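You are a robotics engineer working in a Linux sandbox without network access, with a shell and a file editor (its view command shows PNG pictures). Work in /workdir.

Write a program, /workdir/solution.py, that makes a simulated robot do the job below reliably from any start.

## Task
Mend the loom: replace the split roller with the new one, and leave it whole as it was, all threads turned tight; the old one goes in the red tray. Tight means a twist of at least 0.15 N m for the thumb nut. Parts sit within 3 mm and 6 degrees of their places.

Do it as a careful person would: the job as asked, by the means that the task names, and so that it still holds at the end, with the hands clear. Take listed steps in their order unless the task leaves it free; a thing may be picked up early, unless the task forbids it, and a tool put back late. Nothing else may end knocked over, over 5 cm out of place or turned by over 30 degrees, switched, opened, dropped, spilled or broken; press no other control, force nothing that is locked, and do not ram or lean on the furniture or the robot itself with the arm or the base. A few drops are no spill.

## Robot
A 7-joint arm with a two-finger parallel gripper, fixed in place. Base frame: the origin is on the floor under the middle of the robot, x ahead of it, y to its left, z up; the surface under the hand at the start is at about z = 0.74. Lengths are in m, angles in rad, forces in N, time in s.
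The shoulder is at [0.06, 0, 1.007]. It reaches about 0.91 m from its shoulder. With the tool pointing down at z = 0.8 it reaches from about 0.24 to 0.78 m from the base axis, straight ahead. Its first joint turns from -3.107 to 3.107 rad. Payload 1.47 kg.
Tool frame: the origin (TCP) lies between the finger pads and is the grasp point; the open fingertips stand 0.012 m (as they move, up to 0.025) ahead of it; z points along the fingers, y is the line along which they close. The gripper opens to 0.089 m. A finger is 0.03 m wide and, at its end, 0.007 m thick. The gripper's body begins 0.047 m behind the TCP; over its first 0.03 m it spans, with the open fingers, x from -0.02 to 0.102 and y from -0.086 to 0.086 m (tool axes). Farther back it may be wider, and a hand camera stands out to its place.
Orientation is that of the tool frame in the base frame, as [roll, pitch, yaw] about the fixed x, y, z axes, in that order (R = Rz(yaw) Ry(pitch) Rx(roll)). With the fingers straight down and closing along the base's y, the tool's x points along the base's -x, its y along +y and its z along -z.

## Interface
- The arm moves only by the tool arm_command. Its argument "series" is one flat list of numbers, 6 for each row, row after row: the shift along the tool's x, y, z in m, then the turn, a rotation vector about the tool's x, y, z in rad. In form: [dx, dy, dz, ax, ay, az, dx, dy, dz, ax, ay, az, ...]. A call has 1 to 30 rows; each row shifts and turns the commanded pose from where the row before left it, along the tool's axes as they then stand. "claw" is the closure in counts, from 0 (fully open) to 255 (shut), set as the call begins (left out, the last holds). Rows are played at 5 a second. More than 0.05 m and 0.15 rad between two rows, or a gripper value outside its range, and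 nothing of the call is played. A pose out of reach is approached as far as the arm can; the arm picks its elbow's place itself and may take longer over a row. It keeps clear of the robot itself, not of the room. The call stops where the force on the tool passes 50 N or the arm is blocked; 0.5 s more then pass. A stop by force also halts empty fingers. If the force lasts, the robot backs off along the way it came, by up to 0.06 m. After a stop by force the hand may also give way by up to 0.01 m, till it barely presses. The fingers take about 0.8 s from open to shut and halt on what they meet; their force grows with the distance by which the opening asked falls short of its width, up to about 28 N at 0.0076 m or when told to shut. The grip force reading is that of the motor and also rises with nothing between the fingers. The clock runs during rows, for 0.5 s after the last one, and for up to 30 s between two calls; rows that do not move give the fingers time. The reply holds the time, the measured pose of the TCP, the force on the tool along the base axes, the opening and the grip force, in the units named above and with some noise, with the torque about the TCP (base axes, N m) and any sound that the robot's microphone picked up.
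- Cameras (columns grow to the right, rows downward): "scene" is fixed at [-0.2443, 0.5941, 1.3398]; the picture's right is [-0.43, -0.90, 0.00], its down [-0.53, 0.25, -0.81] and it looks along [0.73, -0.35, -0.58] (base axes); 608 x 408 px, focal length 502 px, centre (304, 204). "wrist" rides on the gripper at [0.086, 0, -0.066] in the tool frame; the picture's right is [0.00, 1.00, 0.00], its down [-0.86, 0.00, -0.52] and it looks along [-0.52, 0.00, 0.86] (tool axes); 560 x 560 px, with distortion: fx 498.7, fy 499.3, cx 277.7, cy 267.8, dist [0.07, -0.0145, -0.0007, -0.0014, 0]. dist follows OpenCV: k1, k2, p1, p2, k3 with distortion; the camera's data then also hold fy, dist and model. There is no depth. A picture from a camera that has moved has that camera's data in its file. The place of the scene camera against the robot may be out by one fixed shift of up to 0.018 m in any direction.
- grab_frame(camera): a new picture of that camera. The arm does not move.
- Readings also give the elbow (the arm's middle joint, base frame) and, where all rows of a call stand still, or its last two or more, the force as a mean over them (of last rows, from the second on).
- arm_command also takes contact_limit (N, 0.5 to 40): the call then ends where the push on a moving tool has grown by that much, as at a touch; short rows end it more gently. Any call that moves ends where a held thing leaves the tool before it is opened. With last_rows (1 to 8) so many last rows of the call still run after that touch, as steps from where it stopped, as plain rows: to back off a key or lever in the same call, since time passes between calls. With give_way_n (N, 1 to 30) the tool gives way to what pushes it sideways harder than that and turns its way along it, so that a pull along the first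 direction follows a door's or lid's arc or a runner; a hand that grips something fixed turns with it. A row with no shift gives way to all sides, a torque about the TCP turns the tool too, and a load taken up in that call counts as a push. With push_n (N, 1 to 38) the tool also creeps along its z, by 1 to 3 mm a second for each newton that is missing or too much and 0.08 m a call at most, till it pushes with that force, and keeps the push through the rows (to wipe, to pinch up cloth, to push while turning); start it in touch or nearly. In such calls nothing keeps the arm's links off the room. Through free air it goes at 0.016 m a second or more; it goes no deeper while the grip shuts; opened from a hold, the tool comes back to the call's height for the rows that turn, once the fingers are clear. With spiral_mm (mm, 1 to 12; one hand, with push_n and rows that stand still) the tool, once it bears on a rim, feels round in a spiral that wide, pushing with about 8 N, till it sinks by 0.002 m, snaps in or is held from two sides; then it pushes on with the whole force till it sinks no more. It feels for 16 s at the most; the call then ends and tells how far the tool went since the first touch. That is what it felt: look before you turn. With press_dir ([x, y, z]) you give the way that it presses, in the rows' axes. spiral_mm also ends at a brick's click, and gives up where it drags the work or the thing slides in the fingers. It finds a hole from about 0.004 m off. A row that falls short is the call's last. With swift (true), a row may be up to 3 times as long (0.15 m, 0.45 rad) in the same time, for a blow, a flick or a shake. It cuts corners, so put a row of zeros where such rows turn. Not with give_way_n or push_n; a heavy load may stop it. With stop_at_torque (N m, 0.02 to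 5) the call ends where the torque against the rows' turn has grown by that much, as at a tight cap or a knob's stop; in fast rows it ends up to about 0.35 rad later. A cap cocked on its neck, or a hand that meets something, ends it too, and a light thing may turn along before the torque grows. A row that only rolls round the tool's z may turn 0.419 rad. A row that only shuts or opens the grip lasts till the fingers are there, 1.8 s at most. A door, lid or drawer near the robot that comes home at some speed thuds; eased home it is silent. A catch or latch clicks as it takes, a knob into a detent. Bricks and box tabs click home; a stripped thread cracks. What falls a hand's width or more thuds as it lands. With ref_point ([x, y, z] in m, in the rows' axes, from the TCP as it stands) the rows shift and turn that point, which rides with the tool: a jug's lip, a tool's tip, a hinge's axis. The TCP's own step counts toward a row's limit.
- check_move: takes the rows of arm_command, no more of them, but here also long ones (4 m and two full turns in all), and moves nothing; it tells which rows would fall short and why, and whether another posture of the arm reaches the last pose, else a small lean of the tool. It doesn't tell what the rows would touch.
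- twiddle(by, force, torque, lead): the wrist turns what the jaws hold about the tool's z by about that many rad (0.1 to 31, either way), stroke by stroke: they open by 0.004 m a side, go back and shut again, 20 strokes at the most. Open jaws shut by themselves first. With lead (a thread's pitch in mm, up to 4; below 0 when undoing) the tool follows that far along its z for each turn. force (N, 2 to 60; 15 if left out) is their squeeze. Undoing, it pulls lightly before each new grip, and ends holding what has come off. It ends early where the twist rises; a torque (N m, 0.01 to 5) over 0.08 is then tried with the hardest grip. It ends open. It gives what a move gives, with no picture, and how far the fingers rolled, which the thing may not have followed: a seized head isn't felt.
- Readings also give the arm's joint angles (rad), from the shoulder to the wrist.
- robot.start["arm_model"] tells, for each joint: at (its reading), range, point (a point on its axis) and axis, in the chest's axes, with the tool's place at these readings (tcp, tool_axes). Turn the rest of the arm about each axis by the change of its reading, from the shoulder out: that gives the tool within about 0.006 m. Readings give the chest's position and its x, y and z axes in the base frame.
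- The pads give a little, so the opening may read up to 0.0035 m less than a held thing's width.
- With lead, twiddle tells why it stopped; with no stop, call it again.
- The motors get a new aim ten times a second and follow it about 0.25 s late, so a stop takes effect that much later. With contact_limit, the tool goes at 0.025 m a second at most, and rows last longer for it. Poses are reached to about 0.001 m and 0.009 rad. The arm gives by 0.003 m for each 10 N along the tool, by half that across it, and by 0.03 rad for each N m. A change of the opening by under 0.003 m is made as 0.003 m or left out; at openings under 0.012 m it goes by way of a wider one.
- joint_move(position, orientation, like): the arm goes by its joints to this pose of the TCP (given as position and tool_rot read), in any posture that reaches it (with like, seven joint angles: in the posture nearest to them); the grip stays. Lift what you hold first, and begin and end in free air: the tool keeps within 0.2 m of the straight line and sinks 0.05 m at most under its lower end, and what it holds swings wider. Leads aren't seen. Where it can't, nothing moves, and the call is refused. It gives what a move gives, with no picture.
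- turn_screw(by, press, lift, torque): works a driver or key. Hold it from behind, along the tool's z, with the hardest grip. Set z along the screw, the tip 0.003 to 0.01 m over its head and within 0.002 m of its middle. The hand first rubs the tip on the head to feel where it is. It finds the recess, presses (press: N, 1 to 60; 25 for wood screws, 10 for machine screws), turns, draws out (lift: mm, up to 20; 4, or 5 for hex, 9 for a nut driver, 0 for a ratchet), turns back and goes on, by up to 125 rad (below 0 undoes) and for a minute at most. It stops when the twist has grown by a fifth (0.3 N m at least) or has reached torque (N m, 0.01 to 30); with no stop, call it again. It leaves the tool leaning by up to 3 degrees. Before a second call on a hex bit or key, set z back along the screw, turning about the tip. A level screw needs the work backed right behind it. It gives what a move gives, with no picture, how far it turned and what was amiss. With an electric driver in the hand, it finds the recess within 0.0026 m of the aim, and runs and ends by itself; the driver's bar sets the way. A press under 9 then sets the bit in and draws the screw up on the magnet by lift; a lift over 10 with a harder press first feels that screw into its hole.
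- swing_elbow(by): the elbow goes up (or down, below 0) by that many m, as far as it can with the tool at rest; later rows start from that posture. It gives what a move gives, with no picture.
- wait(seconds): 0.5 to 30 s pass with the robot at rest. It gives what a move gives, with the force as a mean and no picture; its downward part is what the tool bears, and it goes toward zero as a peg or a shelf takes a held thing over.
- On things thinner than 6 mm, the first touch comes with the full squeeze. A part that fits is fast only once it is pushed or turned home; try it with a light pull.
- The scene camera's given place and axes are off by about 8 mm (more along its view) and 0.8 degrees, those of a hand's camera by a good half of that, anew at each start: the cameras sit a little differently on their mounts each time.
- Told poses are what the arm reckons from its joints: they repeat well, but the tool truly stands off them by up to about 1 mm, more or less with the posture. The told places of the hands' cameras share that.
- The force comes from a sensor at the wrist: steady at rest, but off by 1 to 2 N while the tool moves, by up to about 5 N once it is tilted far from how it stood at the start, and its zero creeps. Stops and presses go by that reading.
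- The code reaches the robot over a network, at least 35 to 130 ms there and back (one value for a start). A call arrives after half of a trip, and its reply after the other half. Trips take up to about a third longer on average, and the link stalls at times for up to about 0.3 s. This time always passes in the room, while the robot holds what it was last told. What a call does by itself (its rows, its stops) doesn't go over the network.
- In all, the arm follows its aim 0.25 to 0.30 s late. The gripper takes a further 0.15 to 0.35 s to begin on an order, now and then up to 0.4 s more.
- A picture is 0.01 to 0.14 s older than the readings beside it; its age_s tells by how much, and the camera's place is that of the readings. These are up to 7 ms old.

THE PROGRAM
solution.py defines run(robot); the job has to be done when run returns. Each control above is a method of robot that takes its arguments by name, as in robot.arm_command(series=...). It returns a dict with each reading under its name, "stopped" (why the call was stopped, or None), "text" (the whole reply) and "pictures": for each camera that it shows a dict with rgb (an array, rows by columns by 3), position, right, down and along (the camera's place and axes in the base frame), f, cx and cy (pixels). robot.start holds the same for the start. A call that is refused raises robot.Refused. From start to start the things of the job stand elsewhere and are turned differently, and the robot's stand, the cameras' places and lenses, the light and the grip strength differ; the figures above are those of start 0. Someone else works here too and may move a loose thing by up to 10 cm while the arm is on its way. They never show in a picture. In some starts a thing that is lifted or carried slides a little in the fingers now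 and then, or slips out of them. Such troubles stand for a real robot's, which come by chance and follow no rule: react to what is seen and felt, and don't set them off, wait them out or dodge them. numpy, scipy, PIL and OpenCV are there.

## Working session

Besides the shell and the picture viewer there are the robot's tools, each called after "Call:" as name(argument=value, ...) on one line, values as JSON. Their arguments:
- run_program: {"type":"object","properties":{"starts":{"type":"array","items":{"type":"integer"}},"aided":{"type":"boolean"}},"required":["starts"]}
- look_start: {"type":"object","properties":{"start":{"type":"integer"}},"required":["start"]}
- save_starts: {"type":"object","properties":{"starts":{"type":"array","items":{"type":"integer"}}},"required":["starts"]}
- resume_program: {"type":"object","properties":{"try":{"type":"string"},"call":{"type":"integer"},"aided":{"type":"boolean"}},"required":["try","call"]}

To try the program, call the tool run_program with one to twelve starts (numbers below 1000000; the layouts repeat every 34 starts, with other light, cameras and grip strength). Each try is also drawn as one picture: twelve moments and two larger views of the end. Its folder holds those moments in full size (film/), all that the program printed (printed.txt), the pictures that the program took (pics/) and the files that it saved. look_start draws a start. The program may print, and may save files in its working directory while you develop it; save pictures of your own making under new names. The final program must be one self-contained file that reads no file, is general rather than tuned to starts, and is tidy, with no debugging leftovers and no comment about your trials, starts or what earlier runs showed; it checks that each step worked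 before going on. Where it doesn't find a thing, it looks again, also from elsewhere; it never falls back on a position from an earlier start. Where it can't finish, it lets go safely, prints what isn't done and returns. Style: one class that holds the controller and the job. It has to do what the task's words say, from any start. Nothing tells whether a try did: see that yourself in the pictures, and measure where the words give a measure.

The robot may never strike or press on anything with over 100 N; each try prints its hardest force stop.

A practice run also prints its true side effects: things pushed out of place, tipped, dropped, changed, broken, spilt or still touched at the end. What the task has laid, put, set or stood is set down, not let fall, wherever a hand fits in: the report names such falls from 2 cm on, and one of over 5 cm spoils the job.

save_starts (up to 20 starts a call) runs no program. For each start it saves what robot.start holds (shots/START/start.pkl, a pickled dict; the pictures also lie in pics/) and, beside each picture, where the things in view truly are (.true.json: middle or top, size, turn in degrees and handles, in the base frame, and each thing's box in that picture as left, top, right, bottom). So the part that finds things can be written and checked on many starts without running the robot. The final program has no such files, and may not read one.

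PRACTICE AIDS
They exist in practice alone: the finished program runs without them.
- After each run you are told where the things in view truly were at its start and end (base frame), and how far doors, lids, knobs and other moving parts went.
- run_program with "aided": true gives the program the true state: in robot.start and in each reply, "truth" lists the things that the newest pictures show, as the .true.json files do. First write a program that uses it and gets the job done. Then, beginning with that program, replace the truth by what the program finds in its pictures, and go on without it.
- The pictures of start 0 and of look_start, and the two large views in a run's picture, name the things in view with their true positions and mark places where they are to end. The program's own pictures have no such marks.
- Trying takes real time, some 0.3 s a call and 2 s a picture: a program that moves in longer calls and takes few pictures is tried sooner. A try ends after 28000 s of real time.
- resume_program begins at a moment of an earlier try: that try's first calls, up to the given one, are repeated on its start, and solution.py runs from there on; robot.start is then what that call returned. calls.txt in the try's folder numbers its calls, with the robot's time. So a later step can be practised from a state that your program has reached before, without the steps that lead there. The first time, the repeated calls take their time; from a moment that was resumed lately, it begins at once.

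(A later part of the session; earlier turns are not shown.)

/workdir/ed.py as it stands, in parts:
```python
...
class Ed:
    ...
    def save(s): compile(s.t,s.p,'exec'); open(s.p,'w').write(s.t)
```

Call:
run_program(starts=[210,211,212,213,214,215,216,217,218,219,220,221])

```text
start 210: the program ran to its end; ended at 1037 s after 538 calls; force stops 0; side effects: none; picture: runs/054_start210/film.png
truly, at the start (base frame, m): roller middle [0.435, 0.534, 0.793], turned 45.0 degrees; spring bar middle [0.453, 0.515, 0.823], turned -45.0 degrees; roller middle [0.284, 0.622, 0.766], turned 23.0 degrees; spring bar middle [0.586, 0.383, 0.823], turned -45.0 degrees; thumb nut middle [0.414, 0.477, 0.834], turned -45.0 degrees; thumb nut middle [0.492, 0.554, 0.834], turned -45.0 degrees; thumb nut middle [0.547, 0.344, 0.834], turned -45.0 degrees; thumb nut middle [0.625, 0.421, 0.834], turned -45.0 degrees; split roller middle [0.605, 0.364, 0.793], turned 45.0 degrees; scrap tray top [0.714, 0.247, 0.756], turned -45.0 degrees
truly, at the end (base frame, m): roller middle [0.434, 0.536, 0.793], turned 46.0 degrees; spring bar middle [0.453, 0.517, 0.823], turned -44.0 degrees; roller middle [0.606, 0.368, 0.793], turned 45.0 degrees; spring bar middle [0.588, 0.387, 0.823], turned -44.0 degrees; thumb nut middle [0.415, 0.478, 0.834], turned -66.0 degrees; thumb nut middle [0.492, 0.557, 0.834], turned -68.0 degrees; thumb nut middle [0.549, 0.347, 0.834], turned -151.0 degrees; thumb nut middle [0.626, 0.425, 0.834], turned 59.0 degrees; split roller middle [0.714, 0.249, 0.77], turned 45.0 degrees; scrap tray top [0.714, 0.248, 0.756], turned -45.0 degrees; loom frame middle [0.52, 0.452, 0.793], turned -44.0 degrees; green project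 board middle [0.509, 0.411, 0.748], turned -45.0 degrees; red tray middle [0.714, 0.248, 0.763], turned -45.0 degrees; leaflet middle [0.786, 0.615, 0.873], turned -39.0 degrees
A thumb nut is tight at 0.32 N m.
Trying again: the thumb nut is not where it was.
A thumb nut is tight at 0.30 N m.
A thumb nut is tight at 0.32 N m.
A thumb nut is tight at 0.34 N m.
The loom is mended.

start 211: the program ran to its end; ended at 739 s after 436 calls; force stops 0; side effects: none; picture: runs/054_start211/film.png
truly, at the start (base frame, m): roller middle [0.364, 0.605, 0.793], turned 45.0 degrees; spring bar middle [0.383, 0.586, 0.823], turned -45.0 degrees; roller middle [0.307, 0.711, 0.766], turned 116.0 degrees; spring bar middle [0.515, 0.453, 0.823], turned -45.0 degrees; thumb nut middle [0.344, 0.547, 0.834], turned -45.0 degrees; thumb nut middle [0.421, 0.625, 0.834], turned -45.0 degrees; thumb nut middle [0.477, 0.414, 0.834], turned -45.0 degrees; thumb nut middle [0.554, 0.492, 0.834], turned -45.0 degrees; split roller middle [0.534, 0.435, 0.793], turned 45.0 degrees; scrap tray top [0.643, 0.318, 0.756], turned -45.0 degrees; loom frame middle [0.449, 0.52, 0.793], turned -45.0 degrees; green project board middle [0.438, 0.481, 0.748], turned -45.0 degrees
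truly, at the end (base frame, m): roller middle [0.369, 0.601, 0.793], turned 45.0 degrees; spring bar middle [0.387, 0.582, 0.823], turned -45.0 degrees; roller middle [0.54, 0.432, 0.793], turned 45.0 degrees; spring bar middle [0.521, 0.449, 0.823], turned -45.0 degrees; thumb nut middle [0.349, 0.544, 0.834], turned -67.0 degrees; thumb nut middle [0.426, 0.621, 0.834], turned -66.0 degrees; thumb nut middle [0.482, 0.411, 0.834], turned -138.0 degrees; thumb nut middle [0.559, 0.488, 0.834], turned 132.0 degrees; split roller middle [0.646, 0.318, 0.77], turned 45.0 degrees; scrap tray top [0.644, 0.318, 0.756], turned -45.0 degrees; loom frame middle [0.454, 0.516, 0.793], turned -45.0 degrees; green project board middle [0.439, 0.481, 0.748], turned -45.0 degrees; red tray middle [0.644, 0.318, 0.763], turned -45.0 degrees; leaflet middle [0.654, 0.706, 0.873], turned -31.0 degrees
A thumb nut is tight at 0.31 N m.
A thumb nut is tight at 0.26 N m.
A thumb nut is tight at 0.31 N m.
A thumb nut is tight at 0.27 N m.
The loom is mended.

start 212: the program ran to its end; ended at 743 s after 410 calls; force stops 0; side effects: none; picture: runs/054_start212/film.png
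truly, at the start (base frame, m): roller middle [0.435, 0.463, 0.793], turned 45.0 degrees; spring bar middle [0.453, 0.445, 0.823], turned -45.0 degrees; roller middle [0.295, 0.626, 0.763], turned 132.0 degrees; spring bar middle [0.586, 0.312, 0.823], turned -45.0 degrees; thumb nut middle [0.414, 0.406, 0.834], turned -45.0 degrees; thumb nut middle [0.492, 0.484, 0.834], turned -45.0 degrees; thumb nut middle [0.547, 0.273, 0.834], turned -45.0 degrees; thumb nut middle [0.625, 0.351, 0.834], turned -45.0 degrees; split roller middle [0.604, 0.294, 0.793], turned 45.0 degrees; scrap tray top [0.714, 0.177, 0.756], turned -45.0 degrees; loom frame middle [0.52, 0.378, 0.793], turned -45.0 degrees; green project board middle [0.509, 0.339, 0.748], turned -45.0 degrees; red tray middle [0.714, 0.177, 0.763], turned -45.0 degrees
truly, at the end (base frame, m): roller middle [0.435, 0.465, 0.793], turned 45.0 degrees; spring bar middle [0.454, 0.447, 0.823], turned -45.0 degrees; roller middle [0.606, 0.297, 0.793], turned 45.0 degrees; spring bar middle [0.588, 0.316, 0.823], turned -44.0 degrees; thumb nut middle [0.415, 0.408, 0.834], turned -64.0 degrees; thumb nut middle [0.492, 0.486, 0.834], turned -64.0 degrees; thumb nut middle [0.549, 0.276, 0.834], turned -64.0 degrees; thumb nut middle [0.626, 0.354, 0.834], turned 164.0 degrees; split roller middle [0.714, 0.179, 0.77], turned 45.0 degrees; scrap tray top [0.714, 0.177, 0.756], turned -45.0 degrees; loom frame middle [0.521, 0.381, 0.793], turned -45.0 degrees; green project board middle [0.509, 0.34, 0.748], turned -45.0 degrees; red tray middle [0.714, 0.177, 0.763], turned -45.0 degrees; leaflet middle [0.839, 0.505, 0.873], turned -36.0 degrees
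A thumb nut is tight at 0.30 N m.
A thumb nut is tight at 0.24 N m.
A thumb nut is tight at 0.25 N m.
A thumb nut is tight at 0.28 N m.
The loom is mended.

start 213: the program ran to its end; ended at 889 s after 463 calls; force stops 0; side effects: none; picture: runs/054_start213/film.png
truly, at the start (base frame, m): roller middle [0.328, 0.499, 0.793], turned 45.0 degrees; spring bar middle [0.347, 0.48, 0.823], turned -45.0 degrees; roller middle [0.208, 0.634, 0.766], turned -114.0 degrees; spring bar middle [0.48, 0.347, 0.823], turned -45.0 degrees; thumb nut middle [0.308, 0.441, 0.834], turned -45.0 degrees; thumb nut middle [0.386, 0.519, 0.834], turned -45.0 degrees; thumb nut middle [0.441, 0.308, 0.834], turned -45.0 degrees; thumb nut middle [0.519, 0.386, 0.834], turned -45.0 degrees; split roller middle [0.498, 0.329, 0.793], turned 45.0 degrees; scrap tray top [0.608, 0.212, 0.756], turned -45.0 degrees; loom frame middle [0.414, 0.414, 0.793], turned -45.0 degrees; green project board middle [0.403, 0.375, 0.748], turned -45.0 degrees; red tray middle [0.608, 0.212, 0.763], turned -45.0 degrees
truly, at the end (base frame, m): roller middle [0.329, 0.496, 0.793], turned 44.0 degrees; spring bar middle [0.347, 0.477, 0.823], turned -46.0 degrees; roller middle [0.496, 0.323, 0.793], turned -136.0 degrees; spring bar middle [0.479, 0.342, 0.823], turned -46.0 degrees; thumb nut middle [0.308, 0.439, 0.834], turned -68.0 degrees; thumb nut middle [0.386, 0.516, 0.834], turned -67.0 degrees; thumb nut middle [0.439, 0.305, 0.834], turned -99.0 degrees; thumb nut middle [0.518, 0.382, 0.834], turned -66.0 degrees; split roller middle [0.608, 0.21, 0.77], turned 45.0 degrees; scrap tray top [0.608, 0.212, 0.756], turned -45.0 degrees; loom frame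 middle [0.413, 0.41, 0.793], turned -46.0 degrees; green project board middle [0.403, 0.375, 0.748], turned -45.0 degrees; red tray middle [0.608, 0.212, 0.763], turned -45.0 degrees; leaflet middle [0.694, 0.535, 0.873], turned -61.0 degrees
Trying again: the thumb nut slipped out of the fingers.
Trying again: the new roller slipped out of the fingers.
Trying again: the spring bar slipped out of the fingers.
A thumb nut is tight at 0.28 N m.
A thumb nut is tight at 0.27 N m.
A thumb nut is tight at 0.29 N m.
A thumb nut is tight at 0.28 N m.
The loom is mended.

start 214: the program ran to its end; ended at 706 s after 416 calls; force stops 0; side effects: none; picture: runs/054_start214/film.png
truly, at the start (base frame, m): roller middle [0.328, 0.499, 0.793], turned 45.0 degrees; spring bar middle [0.347, 0.48, 0.823], turned -45.0 degrees; roller middle [0.299, 0.614, 0.766], turned 23.0 degrees; spring bar middle [0.48, 0.347, 0.823], turned -45.0 degrees; thumb nut middle [0.308, 0.441, 0.834], turned -45.0 degrees; thumb nut middle [0.386, 0.519, 0.834], turned -45.0 degrees; thumb nut middle [0.441, 0.308, 0.834], turned -45.0 degrees; thumb nut middle [0.519, 0.386, 0.834], turned -45.0 degrees; split roller middle [0.498, 0.329, 0.793], turned 45.0 degrees; scrap tray top [0.608, 0.212, 0.756], turned -45.0 degrees; red tray middle [0.608, 0.212, 0.763], turned -45.0 degrees; loom frame middle [0.414, 0.414, 0.793], turned -45.0 degrees; green project board middle [0.403, 0.375, 0.748], turned -45.0 degrees
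truly, at the end (base frame, m): roller middle [0.328, 0.496, 0.793], turned 44.0 degrees; spring bar middle [0.346, 0.477, 0.823], turned -46.0 degrees; roller middle [0.494, 0.323, 0.793], turned -136.0 degrees; spring bar middle [0.477, 0.342, 0.823], turned -46.0 degrees; thumb nut middle [0.306, 0.439, 0.834], turned -65.0 degrees; thumb nut middle [0.385, 0.516, 0.834], turned -68.0 degrees; thumb nut middle [0.438, 0.304, 0.834], turned -65.0 degrees; thumb nut middle [0.516, 0.381, 0.834], turned 160.0 degrees; split roller middle [0.607, 0.211, 0.77], turned 45.0 degrees; loom frame middle [0.411, 0.41, 0.793], turned -46.0 degrees; green project board middle [0.403, 0.375, 0.748], turned -45.0 degrees; red tray middle [0.608, 0.212, 0.763], turned -45.0 degrees; leaflet middle [0.662, 0.557, 0.873], turned -44.0 degrees
A thumb nut is tight at 0.24 N m.
A thumb nut is tight at 0.24 N m.
A thumb nut is tight at 0.30 N m.
A thumb nut is tight at 0.30 N m.
The loom is mended.

start 215: the program ran to its end; ended at 812 s after 435 calls; force stops 0; side effects: none; picture: runs/054_start215/film.png
truly, at the start (base frame, m): roller middle [0.4, 0.569, 0.793], turned 45.0 degrees; spring bar middle [0.418, 0.551, 0.823], turned -45.0 degrees; roller middle [0.325, 0.619, 0.766], turned -134.0 degrees; spring bar middle [0.551, 0.418, 0.823], turned -45.0 degrees; thumb nut middle [0.379, 0.512, 0.834], turned -45.0 degrees; thumb nut middle [0.457, 0.59, 0.834], turned -45.0 degrees; thumb nut middle [0.512, 0.379, 0.834], turned -45.0 degrees; thumb nut middle [0.59, 0.457, 0.834], turned -45.0 degrees; split roller middle [0.569, 0.4, 0.793], turned 45.0 degrees; scrap tray top [0.679, 0.283, 0.756], turned -45.0 degrees; green project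 board middle [0.474, 0.445, 0.748], turned -45.0 degrees
truly, at the end (base frame, m): roller middle [0.403, 0.568, 0.793], turned 45.0 degrees; spring bar middle [0.421, 0.549, 0.823], turned -45.0 degrees; roller middle [0.572, 0.397, 0.793], turned -135.0 degrees; spring bar middle [0.554, 0.415, 0.823], turned -45.0 degrees; thumb nut middle [0.382, 0.511, 0.834], turned -67.0 degrees; thumb nut middle [0.514, 0.377, 0.834], turned -8.0 degrees; thumb nut middle [0.593, 0.454, 0.834], turned 22.0 degrees; split roller middle [0.68, 0.283, 0.77], turned 45.0 degrees; scrap tray top [0.679, 0.283, 0.756], turned -45.0 degrees; loom frame middle [0.487, 0.482, 0.793], turned -45.0 degrees; green project board middle [0.474, 0.446, 0.748], turned -45.0 degrees; leaflet middle [0.666, 0.637, 0.873], turned -44.0 degrees; red tray middle [0.679, 0.283, 0.763], turned -45.0 degrees
Trying again: the fingers did not close on the thumb nut.
A thumb nut is tight at 0.29 N m.
A thumb nut is tight at 0.33 N m.
A thumb nut is tight at 0.35 N m.
A thumb nut is tight at 0.28 N m.
The loom is mended.

start 216: the program ran to its end; ended at 724 s after 421 calls; force stops 0; side effects: none; picture: runs/054_start216/film.png
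truly, at the start (base frame, m): roller middle [0.4, 0.569, 0.793], turned 45.0 degrees; spring bar middle [0.418, 0.551, 0.823], turned -45.0 degrees; roller middle [0.33, 0.583, 0.766], turned -135.0 degrees; spring bar middle [0.551, 0.418, 0.823], turned -45.0 degrees; thumb nut middle [0.379, 0.512, 0.834], turned -45.0 degrees; thumb nut middle [0.457, 0.59, 0.834], turned -45.0 degrees; thumb nut middle [0.512, 0.379, 0.834], turned -45.0 degrees; thumb nut middle [0.59, 0.457, 0.834], turned -45.0 degrees; split roller middle [0.569, 0.4, 0.793], turned 45.0 degrees; scrap tray top [0.679, 0.283, 0.756], turned -45.0 degrees; loom frame middle [0.484, 0.484, 0.793], turned -45.0 degrees; green project board middle [0.474, 0.445, 0.748], turned -45.0 degrees; red tray middle [0.679, 0.283, 0.763], turned -45.0 degrees
truly, at the end (base frame, m): spring bar middle [0.418, 0.553, 0.823], turned -44.0 degrees; roller middle [0.572, 0.404, 0.793], turned -135.0 degrees; spring bar middle [0.552, 0.422, 0.823], turned -44.0 degrees; thumb nut middle [0.514, 0.382, 0.834], turned 161.0 degrees; thumb nut middle [0.591, 0.461, 0.834], turned 142.0 degrees; split roller middle [0.679, 0.284, 0.77], turned 45.0 degrees; scrap tray top [0.679, 0.283, 0.756], turned -45.0 degrees; loom frame middle [0.486, 0.488, 0.793], turned -44.0 degrees; green project board middle [0.474, 0.446, 0.748], turned -45.0 degrees; red tray middle [0.679, 0.283, 0.763], turned -45.0 degrees; leaflet middle [0.726, 0.656, 0.873], turned -28.0 degrees
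A thumb nut is tight at 0.28 N m.
A thumb nut is tight at 0.26 N m.
A thumb nut is tight at 0.24 N m.
A thumb nut is tight at 0.27 N m.
The loom is mended.

start 217: the program ran to its end; ended at 722 s after 424 calls; force stops 0; side effects: none; picture: runs/054_start217/film.png
truly, at the start (base frame, m): roller middle [0.435, 0.463, 0.793], turned 45.0 degrees; spring bar middle [0.453, 0.445, 0.823], turned -45.0 degrees; roller middle [0.295, 0.488, 0.766], turned -63.0 degrees; spring bar middle [0.586, 0.312, 0.823], turned -45.0 degrees; thumb nut middle [0.414, 0.406, 0.834], turned -45.0 degrees; thumb nut middle [0.492, 0.484, 0.834], turned -45.0 degrees; thumb nut middle [0.547, 0.273, 0.834], turned -45.0 degrees; thumb nut middle [0.625, 0.351, 0.834], turned -45.0 degrees; split roller middle [0.604, 0.294, 0.793], turned 45.0 degrees; scrap tray top [0.714, 0.177, 0.756], turned -45.0 degrees; loom frame middle [0.52, 0.378, 0.793], turned -45.0 degrees; green project board middle [0.509, 0.339, 0.748], turned -45.0 degrees
truly, at the end (base frame, m): roller middle [0.439, 0.46, 0.793], turned 45.0 degrees; spring bar middle [0.457, 0.441, 0.823], turned -45.0 degrees; roller middle [0.609, 0.289, 0.793], turned -135.0 degrees; spring bar middle [0.59, 0.306, 0.823], turned -45.0 degrees; thumb nut middle [0.418, 0.403, 0.834], turned -64.0 degrees; thumb nut middle [0.497, 0.48, 0.834], turned -68.0 degrees; thumb nut middle [0.55, 0.269, 0.834], turned -64.0 degrees; thumb nut middle [0.628, 0.346, 0.834], turned 160.0 degrees; split roller middle [0.714, 0.177, 0.77], turned 45.0 degrees; scrap tray top [0.714, 0.177, 0.756], turned -45.0 degrees; loom frame middle [0.523, 0.374, 0.793], turned -45.0 degrees; green project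 board middle [0.509, 0.339, 0.748], turned -45.0 degrees; red tray middle [0.714, 0.177, 0.763], turned -45.0 degrees; leaflet middle [0.729, 0.576, 0.873], turned -54.0 degrees
A thumb nut is tight at 0.32 N m.
A thumb nut is tight at 0.29 N m.
A thumb nut is tight at 0.27 N m.
A thumb nut is tight at 0.27 N m.
The loom is mended.

start 218: the program ran to its end; ended at 746 s after 427 calls; force stops 0; side effects: none; picture: runs/054_start218/film.png
truly, at the start (base frame, m): roller middle [0.329, 0.499, 0.793], turned 45.0 degrees; spring bar middle [0.347, 0.48, 0.823], turned -45.0 degrees; roller middle [0.174, 0.467, 0.766], turned 69.0 degrees; spring bar middle [0.48, 0.347, 0.823], turned -45.0 degrees; thumb nut middle [0.308, 0.441, 0.834], turned -45.0 degrees; thumb nut middle [0.386, 0.519, 0.834], turned -45.0 degrees; thumb nut middle [0.441, 0.308, 0.834], turned -45.0 degrees; thumb nut middle [0.519, 0.386, 0.834], turned -45.0 degrees; split roller middle [0.498, 0.329, 0.793], turned 45.0 degrees; scrap tray top [0.608, 0.212, 0.756], turned -45.0 degrees; red tray middle [0.608, 0.212, 0.763], turned -45.0 degrees
truly, at the end (base frame, m): roller middle [0.332, 0.495, 0.793], turned 45.0 degrees; spring bar middle [0.35, 0.476, 0.823], turned -45.0 degrees; roller middle [0.5, 0.323, 0.793], turned 45.0 degrees; spring bar middle [0.483, 0.342, 0.823], turned -45.0 degrees; thumb nut middle [0.311, 0.438, 0.834], turned -68.0 degrees; thumb nut middle [0.39, 0.515, 0.834], turned -67.0 degrees; thumb nut middle [0.443, 0.304, 0.834], turned -97.0 degrees; thumb nut middle [0.521, 0.381, 0.834], turned -64.0 degrees; split roller middle [0.609, 0.211, 0.77], turned 45.0 degrees; scrap tray top [0.608, 0.212,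 0.756], turned -45.0 degrees; loom frame middle [0.416, 0.409, 0.793], turned -45.0 degrees; green project board middle [0.403, 0.375, 0.748], turned -45.0 degrees; red tray middle [0.608, 0.212, 0.763], turned -45.0 degrees; leaflet middle [0.581, 0.624, 0.873], turned -35.0 degrees
A thumb nut is tight at 0.27 N m.
Trying again: the fingers did not close on the thumb nut.
A thumb nut is tight at 0.31 N m.
A thumb nut is tight at 0.31 N m.
A thumb nut is tight at 0.30 N m.
The loom is mended.

start 219: the program ran to its end; ended at 733 s after 410 calls; force stops 0; side effects: none; picture: runs/054_start219/film.png
truly, at the start (base frame, m): roller middle [0.364, 0.534, 0.793], turned 45.0 degrees; spring bar middle [0.383, 0.516, 0.823], turned -45.0 degrees; roller middle [0.187, 0.606, 0.766], turned 111.0 degrees; spring bar middle [0.515, 0.383, 0.823], turned -45.0 degrees; thumb nut middle [0.344, 0.477, 0.834], turned -45.0 degrees; thumb nut middle [0.421, 0.554, 0.834], turned -45.0 degrees; thumb nut middle [0.477, 0.344, 0.834], turned -45.0 degrees; thumb nut middle [0.554, 0.421, 0.834], turned -45.0 degrees; split roller middle [0.534, 0.364, 0.793], turned 45.0 degrees; scrap tray top [0.643, 0.247, 0.756], turned -45.0 degrees
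truly, at the end (base frame, m): roller middle [0.363, 0.536, 0.793], turned 45.0 degrees; spring bar middle [0.381, 0.517, 0.823], turned -45.0 degrees; roller middle [0.532, 0.366, 0.793], turned 45.0 degrees; spring bar middle [0.514, 0.385, 0.823], turned -45.0 degrees; thumb nut middle [0.342, 0.478, 0.834], turned -66.0 degrees; thumb nut middle [0.42, 0.556, 0.834], turned -69.0 degrees; thumb nut middle [0.475, 0.345, 0.834], turned -64.0 degrees; thumb nut middle [0.553, 0.423, 0.834], turned -65.0 degrees; split roller middle [0.643, 0.248, 0.77], turned 45.0 degrees; scrap tray top [0.643, 0.248, 0.756], turned -45.0 degrees; loom frame middle [0.448, 0.451, 0.793], turned -45.0 degrees; green project board middle [0.438, 0.41, 0.748], turned -45.0 degrees; leaflet middle [0.693, 0.552, 0.873], turned -47.0 degrees; red tray middle [0.643, 0.248, 0.763], turned -45.0 degrees
A thumb nut is tight at 0.26 N m.
A thumb nut is tight at 0.29 N m.
A thumb nut is tight at 0.29 N m.
A thumb nut is tight at 0.33 N m.
The loom is mended.

start 220: the program ran to its end; ended at 803 s after 438 calls; force stops 0; side effects: none; picture: runs/054_start220/film.png
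truly, at the start (base frame, m): roller middle [0.293, 0.463, 0.793], turned 45.0 degrees; spring bar middle [0.312, 0.445, 0.823], turned -45.0 degrees; roller middle [0.207, 0.609, 0.766], turned -130.0 degrees; spring bar middle [0.445, 0.312, 0.823], turned -45.0 degrees; thumb nut middle [0.273, 0.406, 0.834], turned -45.0 degrees; thumb nut middle [0.351, 0.484, 0.834], turned -45.0 degrees; thumb nut middle [0.406, 0.273, 0.834], turned -45.0 degrees; thumb nut middle [0.484, 0.351, 0.834], turned -45.0 degrees; split roller middle [0.463, 0.294, 0.793], turned 45.0 degrees; scrap tray top [0.573, 0.177, 0.756], turned -45.0 degrees; loom frame middle [0.378, 0.378, 0.793], turned -45.0 degrees; green project board middle [0.368, 0.339, 0.748], turned -45.0 degrees
truly, at the end (base frame, m): roller middle [0.296, 0.461, 0.793], turned 45.0 degrees; spring bar middle [0.315, 0.442, 0.823], turned -45.0 degrees; roller middle [0.466, 0.291, 0.793], turned -135.0 degrees; spring bar middle [0.449, 0.309, 0.823], turned -45.0 degrees; thumb nut middle [0.276, 0.404, 0.834], turned -67.0 degrees; thumb nut middle [0.354, 0.481, 0.834], turned -70.0 degrees; thumb nut middle [0.408, 0.27, 0.834], turned -66.0 degrees; thumb nut middle [0.486, 0.348, 0.834], turned -19.0 degrees; split roller middle [0.573, 0.176, 0.77], turned 45.0 degrees; scrap tray top [0.573, 0.177, 0.756], turned -45.0 degrees; loom frame middle [0.381, 0.376, 0.793], turned -45.0 degrees; green project board middle [0.368, 0.339, 0.748], turned -45.0 degrees; red tray middle [0.573, 0.177, 0.763], turned -45.0 degrees; leaflet middle [0.628, 0.538, 0.873], turned -58.0 degrees
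Trying again: the fingers did not close on the thumb nut.
A thumb nut is tight at 0.27 N m.
A thumb nut is tight at 0.29 N m.
A thumb nut is tight at 0.28 N m.
A thumb nut is tight at 0.38 N m.
The loom is mended.

start 221: the program ran to its end; ended at 714 s after 405 calls; force stops 0; side effects: none; picture: runs/054_start221/film.png
truly, at the start (base frame, m): roller middle [0.399, 0.569, 0.793], turned 45.0 degrees; spring bar middle [0.418, 0.551, 0.823], turned -45.0 degrees; roller middle [0.299, 0.701, 0.766], turned -174.0 degrees; spring bar middle [0.551, 0.418, 0.823], turned -45.0 degrees; thumb nut middle [0.379, 0.512, 0.834], turned -45.0 degrees; thumb nut middle [0.457, 0.59, 0.834], turned -45.0 degrees; thumb nut middle [0.512, 0.379, 0.834], turned -45.0 degrees; thumb nut middle [0.59, 0.457, 0.834], turned -45.0 degrees; split roller middle [0.569, 0.4, 0.793], turned 45.0 degrees; scrap tray top [0.679, 0.283, 0.756], turned -45.0 degrees
truly, at the end (base frame, m): spring bar middle [0.422, 0.549, 0.823], turned -45.0 degrees; roller middle [0.573, 0.397, 0.793], turned -135.0 degrees; spring bar middle [0.555, 0.416, 0.823], turned -45.0 degrees; thumb nut middle [0.516, 0.377, 0.834], turned -6.0 degrees; thumb nut middle [0.593, 0.455, 0.834], turned -97.0 degrees; split roller middle [0.68, 0.282, 0.77], turned 45.0 degrees; scrap tray top [0.679, 0.283, 0.756], turned -45.0 degrees; loom frame middle [0.488, 0.482, 0.793], turned -45.0 degrees; green project board middle [0.474, 0.445, 0.748], turned -45.0 degrees; red tray middle [0.679, 0.283, 0.763], turned -45.0 degrees; leaflet middle [0.724, 0.675, 0.873], turned -34.0 degrees
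A thumb nut is tight at 0.36 N m.
A thumb nut is tight at 0.27 N m.
A thumb nut is tight at 0.31 N m.
A thumb nut is tight at 0.29 N m.
The loom is mended.
```

```bash
cd /workdir; ls runs/054_start215 runs/054_start215/film; ls runs/054_start215/pics | wc -l; head -5 runs/054_start215/calls.txt | cut -c1-300; wc runs/054_start215/calls.txt
```

```text
runs/054_start215:
calls.txt
film
film.png
pics
printed.txt
solution.py

runs/054_start215/film:
00_0s.png
01_26s.png
02_91s.png
03_117s.png
04_148s.png
05_189s.png
06_266s.png
07_333s.png
08_416s.png
09_524s.png
10_718s.png
11_812s.png
178
1 1.3 s arm_command
2 4.8 s joint_move
3 7.3 s arm_command
4 7.5 s grab_frame
5 10.2 s arm_command
  435  1740 10201 runs/054_start215/calls.txt
```

View /workdir/runs/054_start221/film.png

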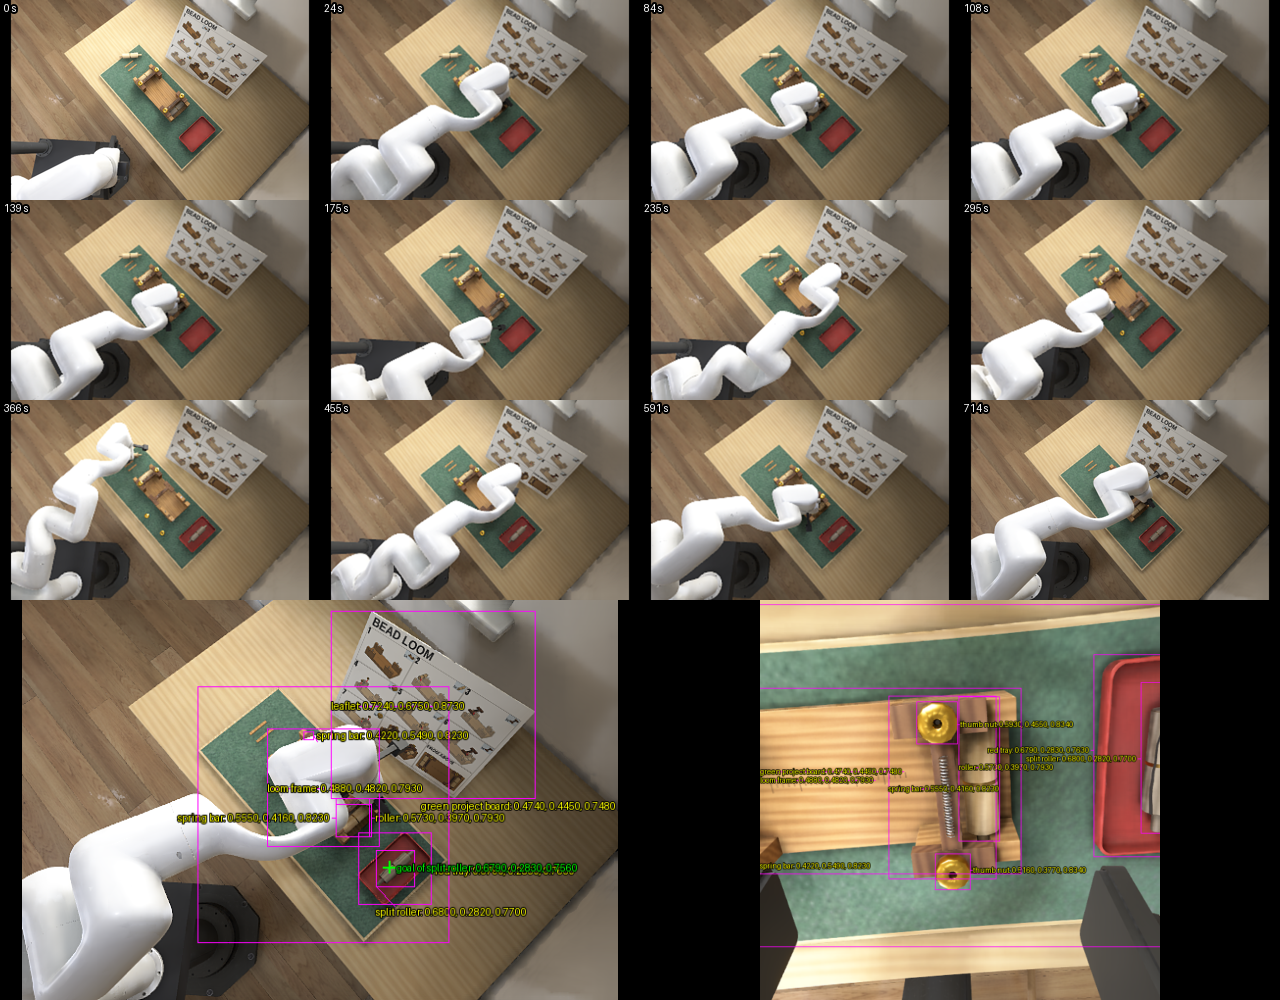

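```bash
cd /workdir; for s in 215 218 220; do echo == $s; cat runs/054_start$s/printed.txt; awk '{printf "%s%s:%s ", substr($4,1,1), $1, $2}' runs/054_start$s/calls.txt | fold -w 4000; echo; done; ls runs/054_start215/pics | head -8; cat runs/054_start215/pics/$(ls runs/054_start215/pics | grep json | sed -n 8p) | head -c 900
```

```text
== 215
Trying again: the fingers did not close on the thumb nut.
A thumb nut is tight at 0.29 N m.
A thumb nut is tight at 0.33 N m.
A thumb nut is tight at 0.35 N m.
A thumb nut is tight at 0.28 N m.
The loom is mended.
a1:1.3 j2:4.8 a3:7.3 g4:7.5 a5:10.2 g6:10.3 a7:13.2 g8:13.3 a9:19.7 g10:19.8 a11:24.1 g12:24.2 a13:26.1 g14:26.3 a15:29.9 g16:30.0 a17:44.3 g18:44.5 a19:50.2 g20:50.3 a21:54.6 g22:54.7 a23:72.8 g24:72.9 a25:74.3 a26:76.8 a27:78.0 a28:80.9 a29:82.2 a30:85.5 g31:85.6 a32:87.1 a33:88.4 a34:91.2 a35:92.5 a36:95.8 g37:96.0 a38:97.5 a39:99.0 a40:101.8 a41:103.1 a42:106.4 g43:106.5 a44:108.0 a45:109.3 a46:112.2 a47:113.5 a48:116.8 g49:116.9 a50:118.4 a51:119.9 a52:122.8 a53:124.1 a54:127.3 g55:127.5 a56:129.0 a57:130.3 a58:133.1 a59:134.4 a60:137.7 g61:137.8 a62:139.4 a63:140.9 a64:143.8 a65:145.1 a66:148.3 g67:148.5 a68:150.0 a69:151.5 a70:154.5 a71:155.8 a72:159.0 g73:159.1 a74:160.7 a75:162.1 a76:165.1 a77:167.6 a78:168.5 a79:175.2 g80:175.4 a81:177.9 a82:180.3 a83:181.6 a84:182.9 a85:184.7 g86:184.9 a87:189.4 g88:189.6 a89:190.9 a90:193.3 a91:194.8 a92:197.7 a93:199.4 a94:202.6 g95:202.8 a96:204.3 a97:205.8 a98:208.6 a99:209.9 a100:213.2 g101:213.4 a102:214.8 a103:216.1 a104:219.1 a105:220.4 a106:223.8 g107:223.9 a108:225.4 a109:226.9 a110:229.8 a111:231.0 a112:234.3 g113:234.4 a114:235.9 a115:237.4 a116:240.5 a117:241.7 a118:245.0 g119:245.2 a120:246.7 a121:248.0 a122:250.8 a123:252.1 a124:255.4 g125:255.5 a126:257.0 a127:258.3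 a128:261.2 a129:262.4 a130:265.9 g131:266.0 a132:267.5 a133:269.0 a134:271.9 a135:273.4 a136:276.7 g137:276.8 a138:278.3 a139:279.6 a140:282.4 a141:284.0 a142:284.9 a143:286.2 a144:289.4 g145:289.6 a146:291.1 a147:292.4 a148:295.3 a149:297.8 a150:298.7 a151:303.0 g152:303.1 a153:305.4 a154:307.5 a155:308.7 a156:310.2 a157:312.1 g158:312.3 s159:313.9 a160:318.6 g161:318.8 a162:320.1 a163:322.6 a164:324.1 a165:326.3 a166:329.3 g167:329.4 a168:332.6 a169:334.8 a170:336.2 a171:337.5 a172:339.4 g173:339.6 a174:343.1 g175:343.3 a176:348.0 g177:348.2 a178:349.4 a179:351.9 a180:353.4 a181:356.2 a182:359.9 g183:360.0 a184:363.0 a185:365.5 a186:366.9 a187:368.1 a188:370.0 g189:370.1 a190:373.3 g191:373.4 g192:375.3 a193:380.5 g194:380.6 a195:381.8 a196:384.2 a197:386.3 a198:387.6 a199:392.5 g200:392.6 a201:394.5 a202:401.2 a203:402.8 a204:404.2 a205:405.5 a206:406.8 a207:408.7 g208:408.8 a209:411.8 g210:411.9 a211:413.1 a212:415.5 a213:416.9 a214:418.1 a215:421.2 g216:421.4 a217:423.4 a218:428.5 a219:429.9 a220:431.4 a221:433.2 g222:433.4 a223:437.8 g224:437.9 a225:439.1 a226:441.6 a227:443.0 a228:444.5 a229:446.4 a230:447.5 a231:448.4 a232:452.3 g233:452.4 a234:455.5 g235:455.6 a236:463.7 g237:463.8 a238:469.5 g239:469.6 a240:473.9 g241:474.1 a242:496.8 g243:496.9 a244:498.1 a245:500.5 a246:502.0 g247:502.1 a248:503.5 a249:510.2 a250:513.1 g251:513.2 a252:514.7 a253:517.9 a254:519.5 a255:522.4 a256:524.3 a257:525.1 a258:526.4 a259:529.7 g260:529.8 a261:531.3 a262:532.8 a263:535.6 a264:536.9 a265:540.2 g266:540.4 a267:541.7 a268:542.9 a269:545.8 a270:547.3 a271:550.6 g272:550.7 a273:552.0 a274:553.2 a275:556.3 a276:557.8 a277:561.1 g278:561.2 a279:562.4 a280:564.0 a281:566.9 a282:568.2 a283:571.4 g284:571.6 a285:572.8 a286:574.1 a287:577.0 a288:578.5 a289:581.7 g290:581.9 a291:583.1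 a292:584.6 a293:587.5 a294:588.8 a295:592.2 g296:592.3 a297:594.4 a298:595.6 a299:598.5 a300:600.6 a301:603.9 g302:604.0 a303:605.3 a304:606.6 a305:608.6 a306:612.5 a307:614.0 a308:617.3 g309:617.4 a310:618.6 a311:620.1 a312:621.4 a313:622.3 a314:623.2 a315:624.1 a316:624.9 a317:625.8 a318:626.7 a319:627.6 a320:628.8 a321:630.7 g322:630.9 s323:632.5 a324:638.9 g325:639.0 a326:640.1 a327:642.6 a328:644.1 g329:644.2 a330:645.6 a331:652.3 a332:654.0 g333:654.1 a334:655.7 a335:658.8 a336:660.4 a337:663.2 a338:664.8 a339:665.7 a340:667.0 a341:670.2 g342:670.4 a343:671.7 a344:673.2 a345:676.1 a346:677.6 a347:680.9 g348:681.0 a349:682.3 a350:683.8 a351:686.7 a352:688.0 a353:691.3 g354:691.4 a355:692.7 a356:694.0 a357:696.9 a358:698.4 a359:701.6 g360:701.8 a361:703.1 a362:704.6 a363:707.5 a364:708.8 a365:712.1 g366:712.2 a367:713.5 a368:714.7 a369:717.6 a370:718.9 a371:722.2 g372:722.3 a373:723.6 a374:725.1 a375:728.0 a376:729.5 a377:732.8 g378
:732.9 a379:734.2 a380:735.6 a381:738.5 a382:739.8 a383:743.1 g384:743.2 a385:744.5 a386:746.0 a387:748.1 a388:752.0 a389:753.3 a390:756.6 g391:756.7 a392:758.0 a393:759.2 a394:760.8 a395:761.7 a396:762.6 a397:763.4 a398:764.7 a399:766.6 g400:766.7 a401:769.9 g402:770.0 a403:771.3 a404:773.8 a405:775.1 a406:776.4 a407:777.3 a408:778.2 a409:779.1 a410:779.9 a411:780.9 a412:781.8 a413:783.0 a414:784.9 g415:785.0 a416:787.6 g417:787.7 a418:789.1 a419:791.5 a420:793.0 a421:794.3 a422:795.2 a423:796.1 a424:796.9 a425:797.8 a426:798.7 a427:799.6 a428:800.9 a429:802.7 g430:802.9 a431:806.9 g432:807.0 g433:808.8 a434:811.4 g435:811.5 
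== 218
A thumb nut is tight at 0.27 N m.
Trying again: the fingers did not close on the thumb nut.
A thumb nut is tight at 0.31 N m.
A thumb nut is tight at 0.31 N m.
A thumb nut is tight at 0.30 N m.
The loom is mended.
a1:1.2 j2:4.9 a3:7.7 g4:7.8 a5:10.4 g6:10.4 a7:13.0 g8:13.1 a9:18.5 g10:18.5 a11:22.7 g12:22.8 a13:24.6 g14:24.6 a15:28.1 g16:28.1 a17:43.1 g18:43.1 a19:48.8 g20:48.8 a21:53.0 g22:53.0 s23:66.2 a24:72.4 g25:72.5 a26:73.8 a27:76.2 a28:77.5 a29:80.3 a30:81.5 a31:84.7 g32:84.7 a33:86.2 a34:87.5 a35:90.3 a36:91.5 a37:94.7 g38:94.8 a39:96.2 a40:97.4 a41:100.2 a42:101.3 a43:104.5 g44:104.6 a45:106.1 a46:107.3 a47:110.0 a48:111.4 a49:114.6 g50:114.7 a51:116.1 a52:117.5 a53:120.3 a54:121.5 a55:124.6 g56:124.7 a57:126.2 a58:127.5 a59:130.4 a60:131.6 a61:134.8 g62:134.8 a63:136.3 a64:137.6 a65:140.4 a66:141.6 a67:144.8 g68:144.8 a69:146.3 a70:147.7 a71:150.4 a72:151.6 a73:154.8 g74:154.9 a75:156.3 a76:157.7 a77:160.5 a78:162.8 a79:163.6 a80:170.1 g81:170.2 a82:172.6 a83:174.7 a84:175.8 a85:177.3 a86:179.1 g87:179.1 s88:180.2 a89:184.5 g90:184.6 a91:185.8 a92:188.2 a93:189.4 a94:192.2 a95:193.4 a96:196.6 g97:196.7 a98:198.0 a99:199.2 a100:202.0 a101:203.2 a102:206.4 g103:206.4 a104:207.8 a105:209.2 a106:212.0 a107:213.2 a108:216.3 g109:216.4 a110:217.7 a111:218.9 a112:221.7 a113:222.9 a114:226.1 g115:226.1 a116:227.5 a117:228.9 a118:231.7 a119:232.8 a120:236.0 g121:236.1 a122:237.5 a123:238.9 a124:241.6 a125:243.0 a126:246.2 g127:246.2 a128:247.6 a129:248.8 a130:251.6 a131:252.8 a132:255.9 g133:256.0 a134:257.4 a135:258.6 a136:261.4 a137:262.8 a138:266.0 g139:266.1 a140:267.4 a141:268.6 a142:271.4 a143:273.8 a144:274.5 a145:278.8 g146:278.8 a147:281.0 a148:283.1 a149:284.2 a150:285.4 a151:287.2 g152:287.2 s153:288.7 a154:290.3 j155:293.3 a156:296.4 g157:296.4 a158:297.6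 a159:300.0 a160:301.2 a161:303.4 a162:306.2 g163:306.2 a164:309.3 a165:311.2 a166:312.4 a167:313.8 a168:315.6 g169:315.6 a170:319.1 g171:319.2 a172:323.9 g173:324.0 a174:325.1 a175:327.5 a176:328.9 a177:331.7 a178:335.2 g179:335.3 a180:338.2 a181:340.1 a182:341.3 a183:342.5 a184:344.3 g185:344.4 a186:347.4 g187:347.5 g188:349.2 a189:354.3 g190:354.4 a191:355.5 a192:357.9 a193:359.8 a194:360.9 a195:365.9 g196:366.0 a197:367.9 a198:372.8 a199:375.4 a200:377.3 a201:378.5 a202:379.9 a203:381.6 g204:381.7 a205:384.6 g206:384.7 a207:385.7 a208:388.1 a209:389.3 a210:390.5 a211:393.5 g212:393.5 a213:395.5 a214:400.6 a215:401.8 a216:403.2 a217:405.0 g218:405.0 a219:409.3 g220:409.3 a221:410.4 a222:412.8 a223:414.1 g224:414.2 a225:415.4 a226:419.2 g227:419.3 a228:420.7 a229:423.7 a230:425.1 a231:427.9 a232:429.0 a233:429.8 a234:431.0 a235:434.1 g236:434.2 a237:435.6 a238:437.1 a239:439.9 a240:441.5 a241:444.7 g242:444.7 a243:445.9 a244:447.1 a245:450.0 a246:451.3 a247:454.5 g248:454.6 a249:455.7 a250:457.1 a251:459.9 a252:461.3 a253:464.4 g254:464.6 a255:465.7 a256:466.9 a257:469.7 a258:470.9 a259:474.1 g260:474.1 a261:475.3 a262:476.7 a263:479.8 a264:481.0 a265:484.2 g266:484.2 a267:485.4 a268:486.8 a269:489.6 a270:490.7 a271:493.9 g272:494.0 a273:495.1 a274:496.3 a275:499.5 a276:500.7 a277:503.9 g278:503.9 a279:505.1 a280:506.4 a281:508.4 a282:512.2 a283:513.4 a284:516.6 g285:516.6 a286:517.8 a287:519.2 a288:520.4 a289:521.2 a290:522.0 a291:522.7 a292:523.5 a293:524.4 a294:525.6 a295:527.4 g296:527.4 a297:533.9 g298:534.0 a299:535.0 a300:537.4 a301:538.8 a302:540.4 a303:542.1 a304:543.1 a305:543.9 a306:547.3 g307:547.3 a308:549.5 g309:549.6 a310:555.9 g311:556.0 a312:561.6 g313:561.7 a314:565.9 g315:565.9 a316:585.6 g317:585.6 a318:586.7 a319:589.0 a320:590.4 g321:590.5 a322:591.7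 a323:597.3 g324:597.4 a325:598.8 a326:602.2 a327:603.8 a328:606.7 a329:608.2 a330:609.0 a331:610.2 a332:613.4 g333:613.4 a334:614.6 a335:615.8 a336:618.6 a337:619.8 a338:622.9 g339:623.0 a340:624.2 a341:625.4 a342:628.2 a343:629.4 a344:632.5 g345:632.6 a346:633.8 a347:635.1 a348:637.9 a349:639.1 a350:642.3 g351:642.3 a352:643.5 a353:645.0 a354:647.8 a355:648.9 a356:652.1 g357:652.2 a358:653.4 a359:654.8 a360:657.5 a361:658.7 a362:661.9 g363:662.0 a364:663.2 a365:664.5 a366:667.3 a367:668.5 a368:671.7 g369:671.7 a370:672.9 a371:674.1 a372:676.9 a373:678.1 a374:681.2 g375:681.3 a376:682.5 a377:683.7 a378:
686.0 a379:689.8 a380:691.0 a381:694.2 g382:694.2 a383:695.4 a384:696.8 a385:698.0 a386:698.8 a387:699.6 a388:700.4 a389:701.1 a390:702.3 a391:704.1 g392:704.2 a393:707.2 g394:707.3 a395:708.5 a396:710.9 a397:712.3 a398:713.6 a399:714.4 a400:715.2 a401:716.0 a402:716.7 a403:717.5 a404:718.3 a405:719.5 a406:721.3 g407:721.3 a408:723.8 g409:723.8 a410:725.1 a411:727.5 a412:728.9 a413:730.1 a414:730.9 a415:731.6 a416:732.4 a417:733.2 a418:734.0 a419:734.9 a420:736.1 a421:737.9 g422:737.9 a423:741.8 g424:741.9 g425:743.9 a426:746.1 g427:746.2 
== 220
Trying again: the fingers did not close on the thumb nut.
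A thumb nut is tight at 0.27 N m.
A thumb nut is tight at 0.29 N m.
A thumb nut is tight at 0.28 N m.
A thumb nut is tight at 0.38 N m.
The loom is mended.
a1:1.3 j2:3.9 a3:8.9 g4:9.0 a5:11.7 g6:11.8 a7:14.7 g8:14.8 a9:20.1 g10:20.3 a11:24.5 g12:24.6 a13:26.6 g14:26.7 a15:30.1 g16:30.3 a17:44.5 g18:44.7 a19:50.4 g20:50.5 a21:54.8 g22:54.9 a23:74.6 g24:74.7 a25:76.1 a26:78.6 a27:79.8 a28:82.7 a29:83.8 a30:87.2 g31:87.3 a32:88.8 a33:90.3 a34:93.3 a35:94.7 a36:98.0 g37:98.1 a38:99.7 a39:100.9 a40:103.8 a41:105.1 a42:108.3 g43:108.5 a44:110.0 a45:111.2 a46:114.1 a47:115.4 a48:118.7 g49:118.8 a50:120.3 a51:121.6 a52:124.5 a53:125.7 a54:129.0 g55:129.1 a56:130.6 a57:132.1 a58:134.9 a59:136.2 a60:139.5 g61:139.6 a62:141.2 a63:142.6 a64:145.7 a65:147.0 a66:150.3 g67:150.4 a68:151.9 a69:153.4 a70:156.2 a71:157.5 a72:160.8 g73:160.9 a74:162.4 a75:163.6 a76:166.5 a77:169.0 a78:169.8 a79:176.3 g80:176.4 a81:178.9 a82:181.2 a83:182.3 a84:183.6 a85:185.5 g86:185.6 s87:186.7 a88:191.1 g89:191.3 a90:192.6 a91:195.1 a92:196.3 a93:199.2 a94:200.5 a95:203.7 g96:203.8 a97:205.3 a98:207.0 a99:209.9 a100:211.2 a101:214.5 g102:214.6 a103:216.1 a104:217.6 a105:220.5 a106:221.5 a107:224.8 g108:224.9 a109:226.4 a110:227.9 a111:230.7 a112:232.0 a113:235.3 g114:235.4 a115:236.9 a116:238.1 a117:241.0 a118:242.2 a119:245.5 g120:245.6 a121:247.1 a122:248.6 a123:251.4 a124:252.7 a125:256.0 g126:256.1 a127:257.6 a128:258.8 a129:261.7 a130:262.9 a131:266.2 g132:266.3 a133:267.8 a134:269.2 a135:272.1 a136:273.4 a137:276.6 g138:276.8 a139:278.2 a140:279.5 a141:282.4 a142:283.9 a143:284.7 a144:286.0 a145:289.3 g146:289.4 a147:291.0 a148:292.3 a149:295.2 a150:297.6 a151:298.5 a152:302.8 g153:302.9 a154:305.2 a155:307.2 a156:308.3 a157:309.6 a158:311.5 g159:311.6 s160:313.2 a161:314.9 j162:318.3 a163:321.6 g164:321.7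 a165:323.0 a166:325.4 a167:326.9 a168:329.2 a169:332.1 g170:332.2 a171:335.2 a172:337.6 a173:338.9 a174:340.4 a175:342.2 g176:342.3 a177:345.9 g178:346.0 a179:350.9 g180:351.1 a181:352.3 a182:354.8 a183:356.6 a184:359.4 a185:363.0 g186:363.1 a187:366.1 a188:368.1 a189:369.4 a190:370.7 a191:372.6 g192:372.7 a193:376.0 g194:376.1 g195:377.9 a196:383.6 g197:383.7 a198:384.9 a199:387.3 a200:389.3 a201:390.6 a202:396.1 g203:396.2 a204:398.2 a205:402.7 a206:404.9 a207:406.4 a208:407.9 a209:409.6 a210:410.9 a211:412.8 g212:412.9 a213:415.9 g214:416.0 a215:417.1 a216:419.6 a217:421.1 a218:422.4 a219:425.4 g220:425.6 a221:427.7 a222:433.0 a223:434.3 a224:435.7 a225:437.6 g226:437.7 a227:442.0 g228:442.1 a229:443.2 a230:445.7 a231:447.2 a232:448.6 a233:450.5 a234:451.6 a235:452.4 a236:456.3 g237:456.4 a238:459.3 g239:459.4 a240:466.0 g241:466.1 a242:471.9 g243:472.0 a244:475.9 g245:476.0 a246:496.4 g247:496.5 a248:497.6 a249:500.1 a250:501.4 g251:501.5 a252:502.8 a253:509.5 a254:510.8 g255:510.9 a256:512.4 a257:515.6 a258:517.6 a259:519.3 a260:522.1 a261:523.7 a262:524.6 a263:526.1 a264:529.3 g265:529.4 a266:530.9 a267:532.3 a268:535.2 a269:536.4 a270:539.7 g271:539.8 a272:541.0 a273:542.3 a274:545.2 a275:546.5 a276:549.7 g277:549.8 a278:551.1 a279:552.5 a280:555.4 a281:556.8 a282:560.0 g283:560.2 a284:561.4 a285:562.6 a286:565.5 a287:566.8 a288:570.1 g289:570.2 a290:571.4 a291:572.9 a292:575.8 a293:577.0 a294:580.3 g295:580.5 a296:581.7 a297:583.2 a298:586.1 a299:587.3 a300:590.6 g301:590.7 a302:592.0 a303:593.4 a304:596.4 a305:597.6 a306:600.9 g307:601.0 a308:602.3 a309:603.7 a310:605.8 a311:609.7 a312:610.9 a313:614.2 g314:614.3 a315:615.6 a316:616.8 a317:618.2 a318:619.1 a319:620.0 a320:620.8 a321:621.7 a322:623.0 a323:624.9 g324:625.0 a325:630.2 g326:630.3 a327:631.4 a328:633.9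 a329:635.4 g330:635.5 a331:636.8 a332:642.9 g333:643.0 a334:644.5 a335:648.1 a336:649.4 a337:652.2 a338:653.8 a339:654.7 a340:656.2 a341:659.4 g342:659.5 a343:660.8 a344:662.3 a345:665.4 a346:666.6 a347:669.9 g348:670.0 a349:671.3 a350:672.8 a351:675.6 a352:676.9 a353:680.2 g354:680.3 a355:681.6 a356:683.1 a357:685.9 a358:687.4 a359:690.6 g360:690.7 a361:692.0 a362:693.5 a363:696.4 a364:697.6 a365:700.9 g366:701.0 a367:702.3 a368:703.8 a369:706.7 a370:708.0 a371:711.2 g372:711.3 a373:712.6 a374:713.9 a375:717.0 a376:718.5 a377:721.8 g37
8:721.9 a379:723.1 a380:724.6 a381:727.5 a382:728.7 a383:732.0 g384:732.1 a385:733.4 a386:734.9 a387:736.9 a388:740.8 a389:742.1 a390:745.4 g391:745.5 a392:746.7 a393:748.2 a394:749.5 a395:750.4 a396:751.3 a397:752.1 a398:753.0 a399:753.9 a400:755.2 a401:757.0 g402:757.1 a403:760.3 g404:760.4 a405:761.8 a406:764.2 a407:765.7 a408:767.2 a409:768.0 a410:768.9 a411:769.8 a412:770.6 a413:771.5 a414:772.4 a415:773.6 a416:775.5 g417:775.6 a418:778.2 g419:778.3 a420:779.7 a421:782.2 a422:783.4 a423:784.8 a424:785.7 a425:786.5 a426:787.4 a427:788.3 a428:789.1 a429:790.0 a430:790.9 a431:792.1 a432:794.0 g433:794.1 a434:798.1 g435:798.3 g436:800.2 a437:802.5 g438:802.6 
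000_scene.json
000_scene.png
000_wrist.json
000_wrist.png
005_wrist.json
005_wrist.png
007_wrist.json
007_wrist.png
{"position": [0.6172, 0.485, 1.0133], "right": [0.7142, -0.6999, -0.0028], "down": [-0.6318, -0.6465, 0.4276], "along": [-0.3011, -0.3037, -0.9039], "f": 498.7, "cx": 277.7, "cy": 267.8, "fy": 499.3, "dist": [0.07, -0.0145, -0.0007, -0.0014, 0], "model": "radial", "age_s": 0.036}
```

```bash
cd /workdir; ls runs/054_start215/pics | grep wrist.png | tr '\n' ' ' | cut -c1-1500; python - <<'E'
from PIL import Image, ImageDraw
import glob,os
rows=[(215,(224,233,235,241,243)),(218,(298,307,309,315,317)),(220,(228,237,239,245,247))]
W=320
im=Image.new('RGB',(W*5,W*3))
for r,(s,calls) in enumerate(rows):
    for c,k in enumerate(calls):
        f=f'runs/054_start{s}/pics/{k+1:03d}_wrist.png'
        if not os.path.exists(f): f=f'runs/054_start{s}/pics/{k:03d}_wrist.png'
        if os.path.exists(f):
            p=Image.open(f).resize((W,W)); ImageDraw.Draw(p).text((4,4),f'{s} {os.path.basename(f)}',fill='red'); im.paste(p,(c*W,r*W))
im.save('o.png')
E
```

```text
000_wrist.png 005_wrist.png 007_wrist.png 010_wrist.png 013_wrist.png 015_wrist.png 018_wrist.png 020_wrist.png 023_wrist.png 026_wrist.png 028_wrist.png 031_wrist.png 040_wrist.png 047_wrist.png 055_wrist.png 063_wrist.png 070_wrist.png 077_wrist.png 085_wrist.png 092_wrist.png 100_wrist.png 107_wrist.png 110_wrist.png 118_wrist.png 124_wrist.png 131_wrist.png 138_wrist.png 145_wrist.png 152_wrist.png 159_wrist.png 165_wrist.png 174_wrist.png 182_wrist.png 188_wrist.png 192_wrist.png 198_wrist.png 205_wrist.png 207_wrist.png 209_wrist.png 216_wrist.png 222_wrist.png 225_wrist.png 226_wrist.png 228_wrist.png 234_wrist.png 243_wrist.png 245_wrist.png 252_wrist.png 258_wrist.png 261_wrist.png 270_wrist.png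 272_wrist.png 275_wrist.png 277_wrist.png 279_wrist.png 282_wrist.png 286_wrist.png 290_wrist.png 300_wrist.png 306_wrist.png 312_wrist.png 319_wrist.png 325_wrist.png 332_wrist.png 338_wrist.png 344_wrist.png 352_wrist.png 365_wrist.png 368_wrist.png 372_wrist.png 377_wrist.png 386_wrist.png 393_wrist.png 399_wrist.png 405_wrist.png 411_wrist.png 418_wrist.png 424_wrist.png 430_wrist.png 438_wrist.png 447_wrist.png 449_wrist.png 462_wrist.png 464_wrist.png 478_wrist.png 480_wrist.png 481_wrist.png 483_wrist.png 
```

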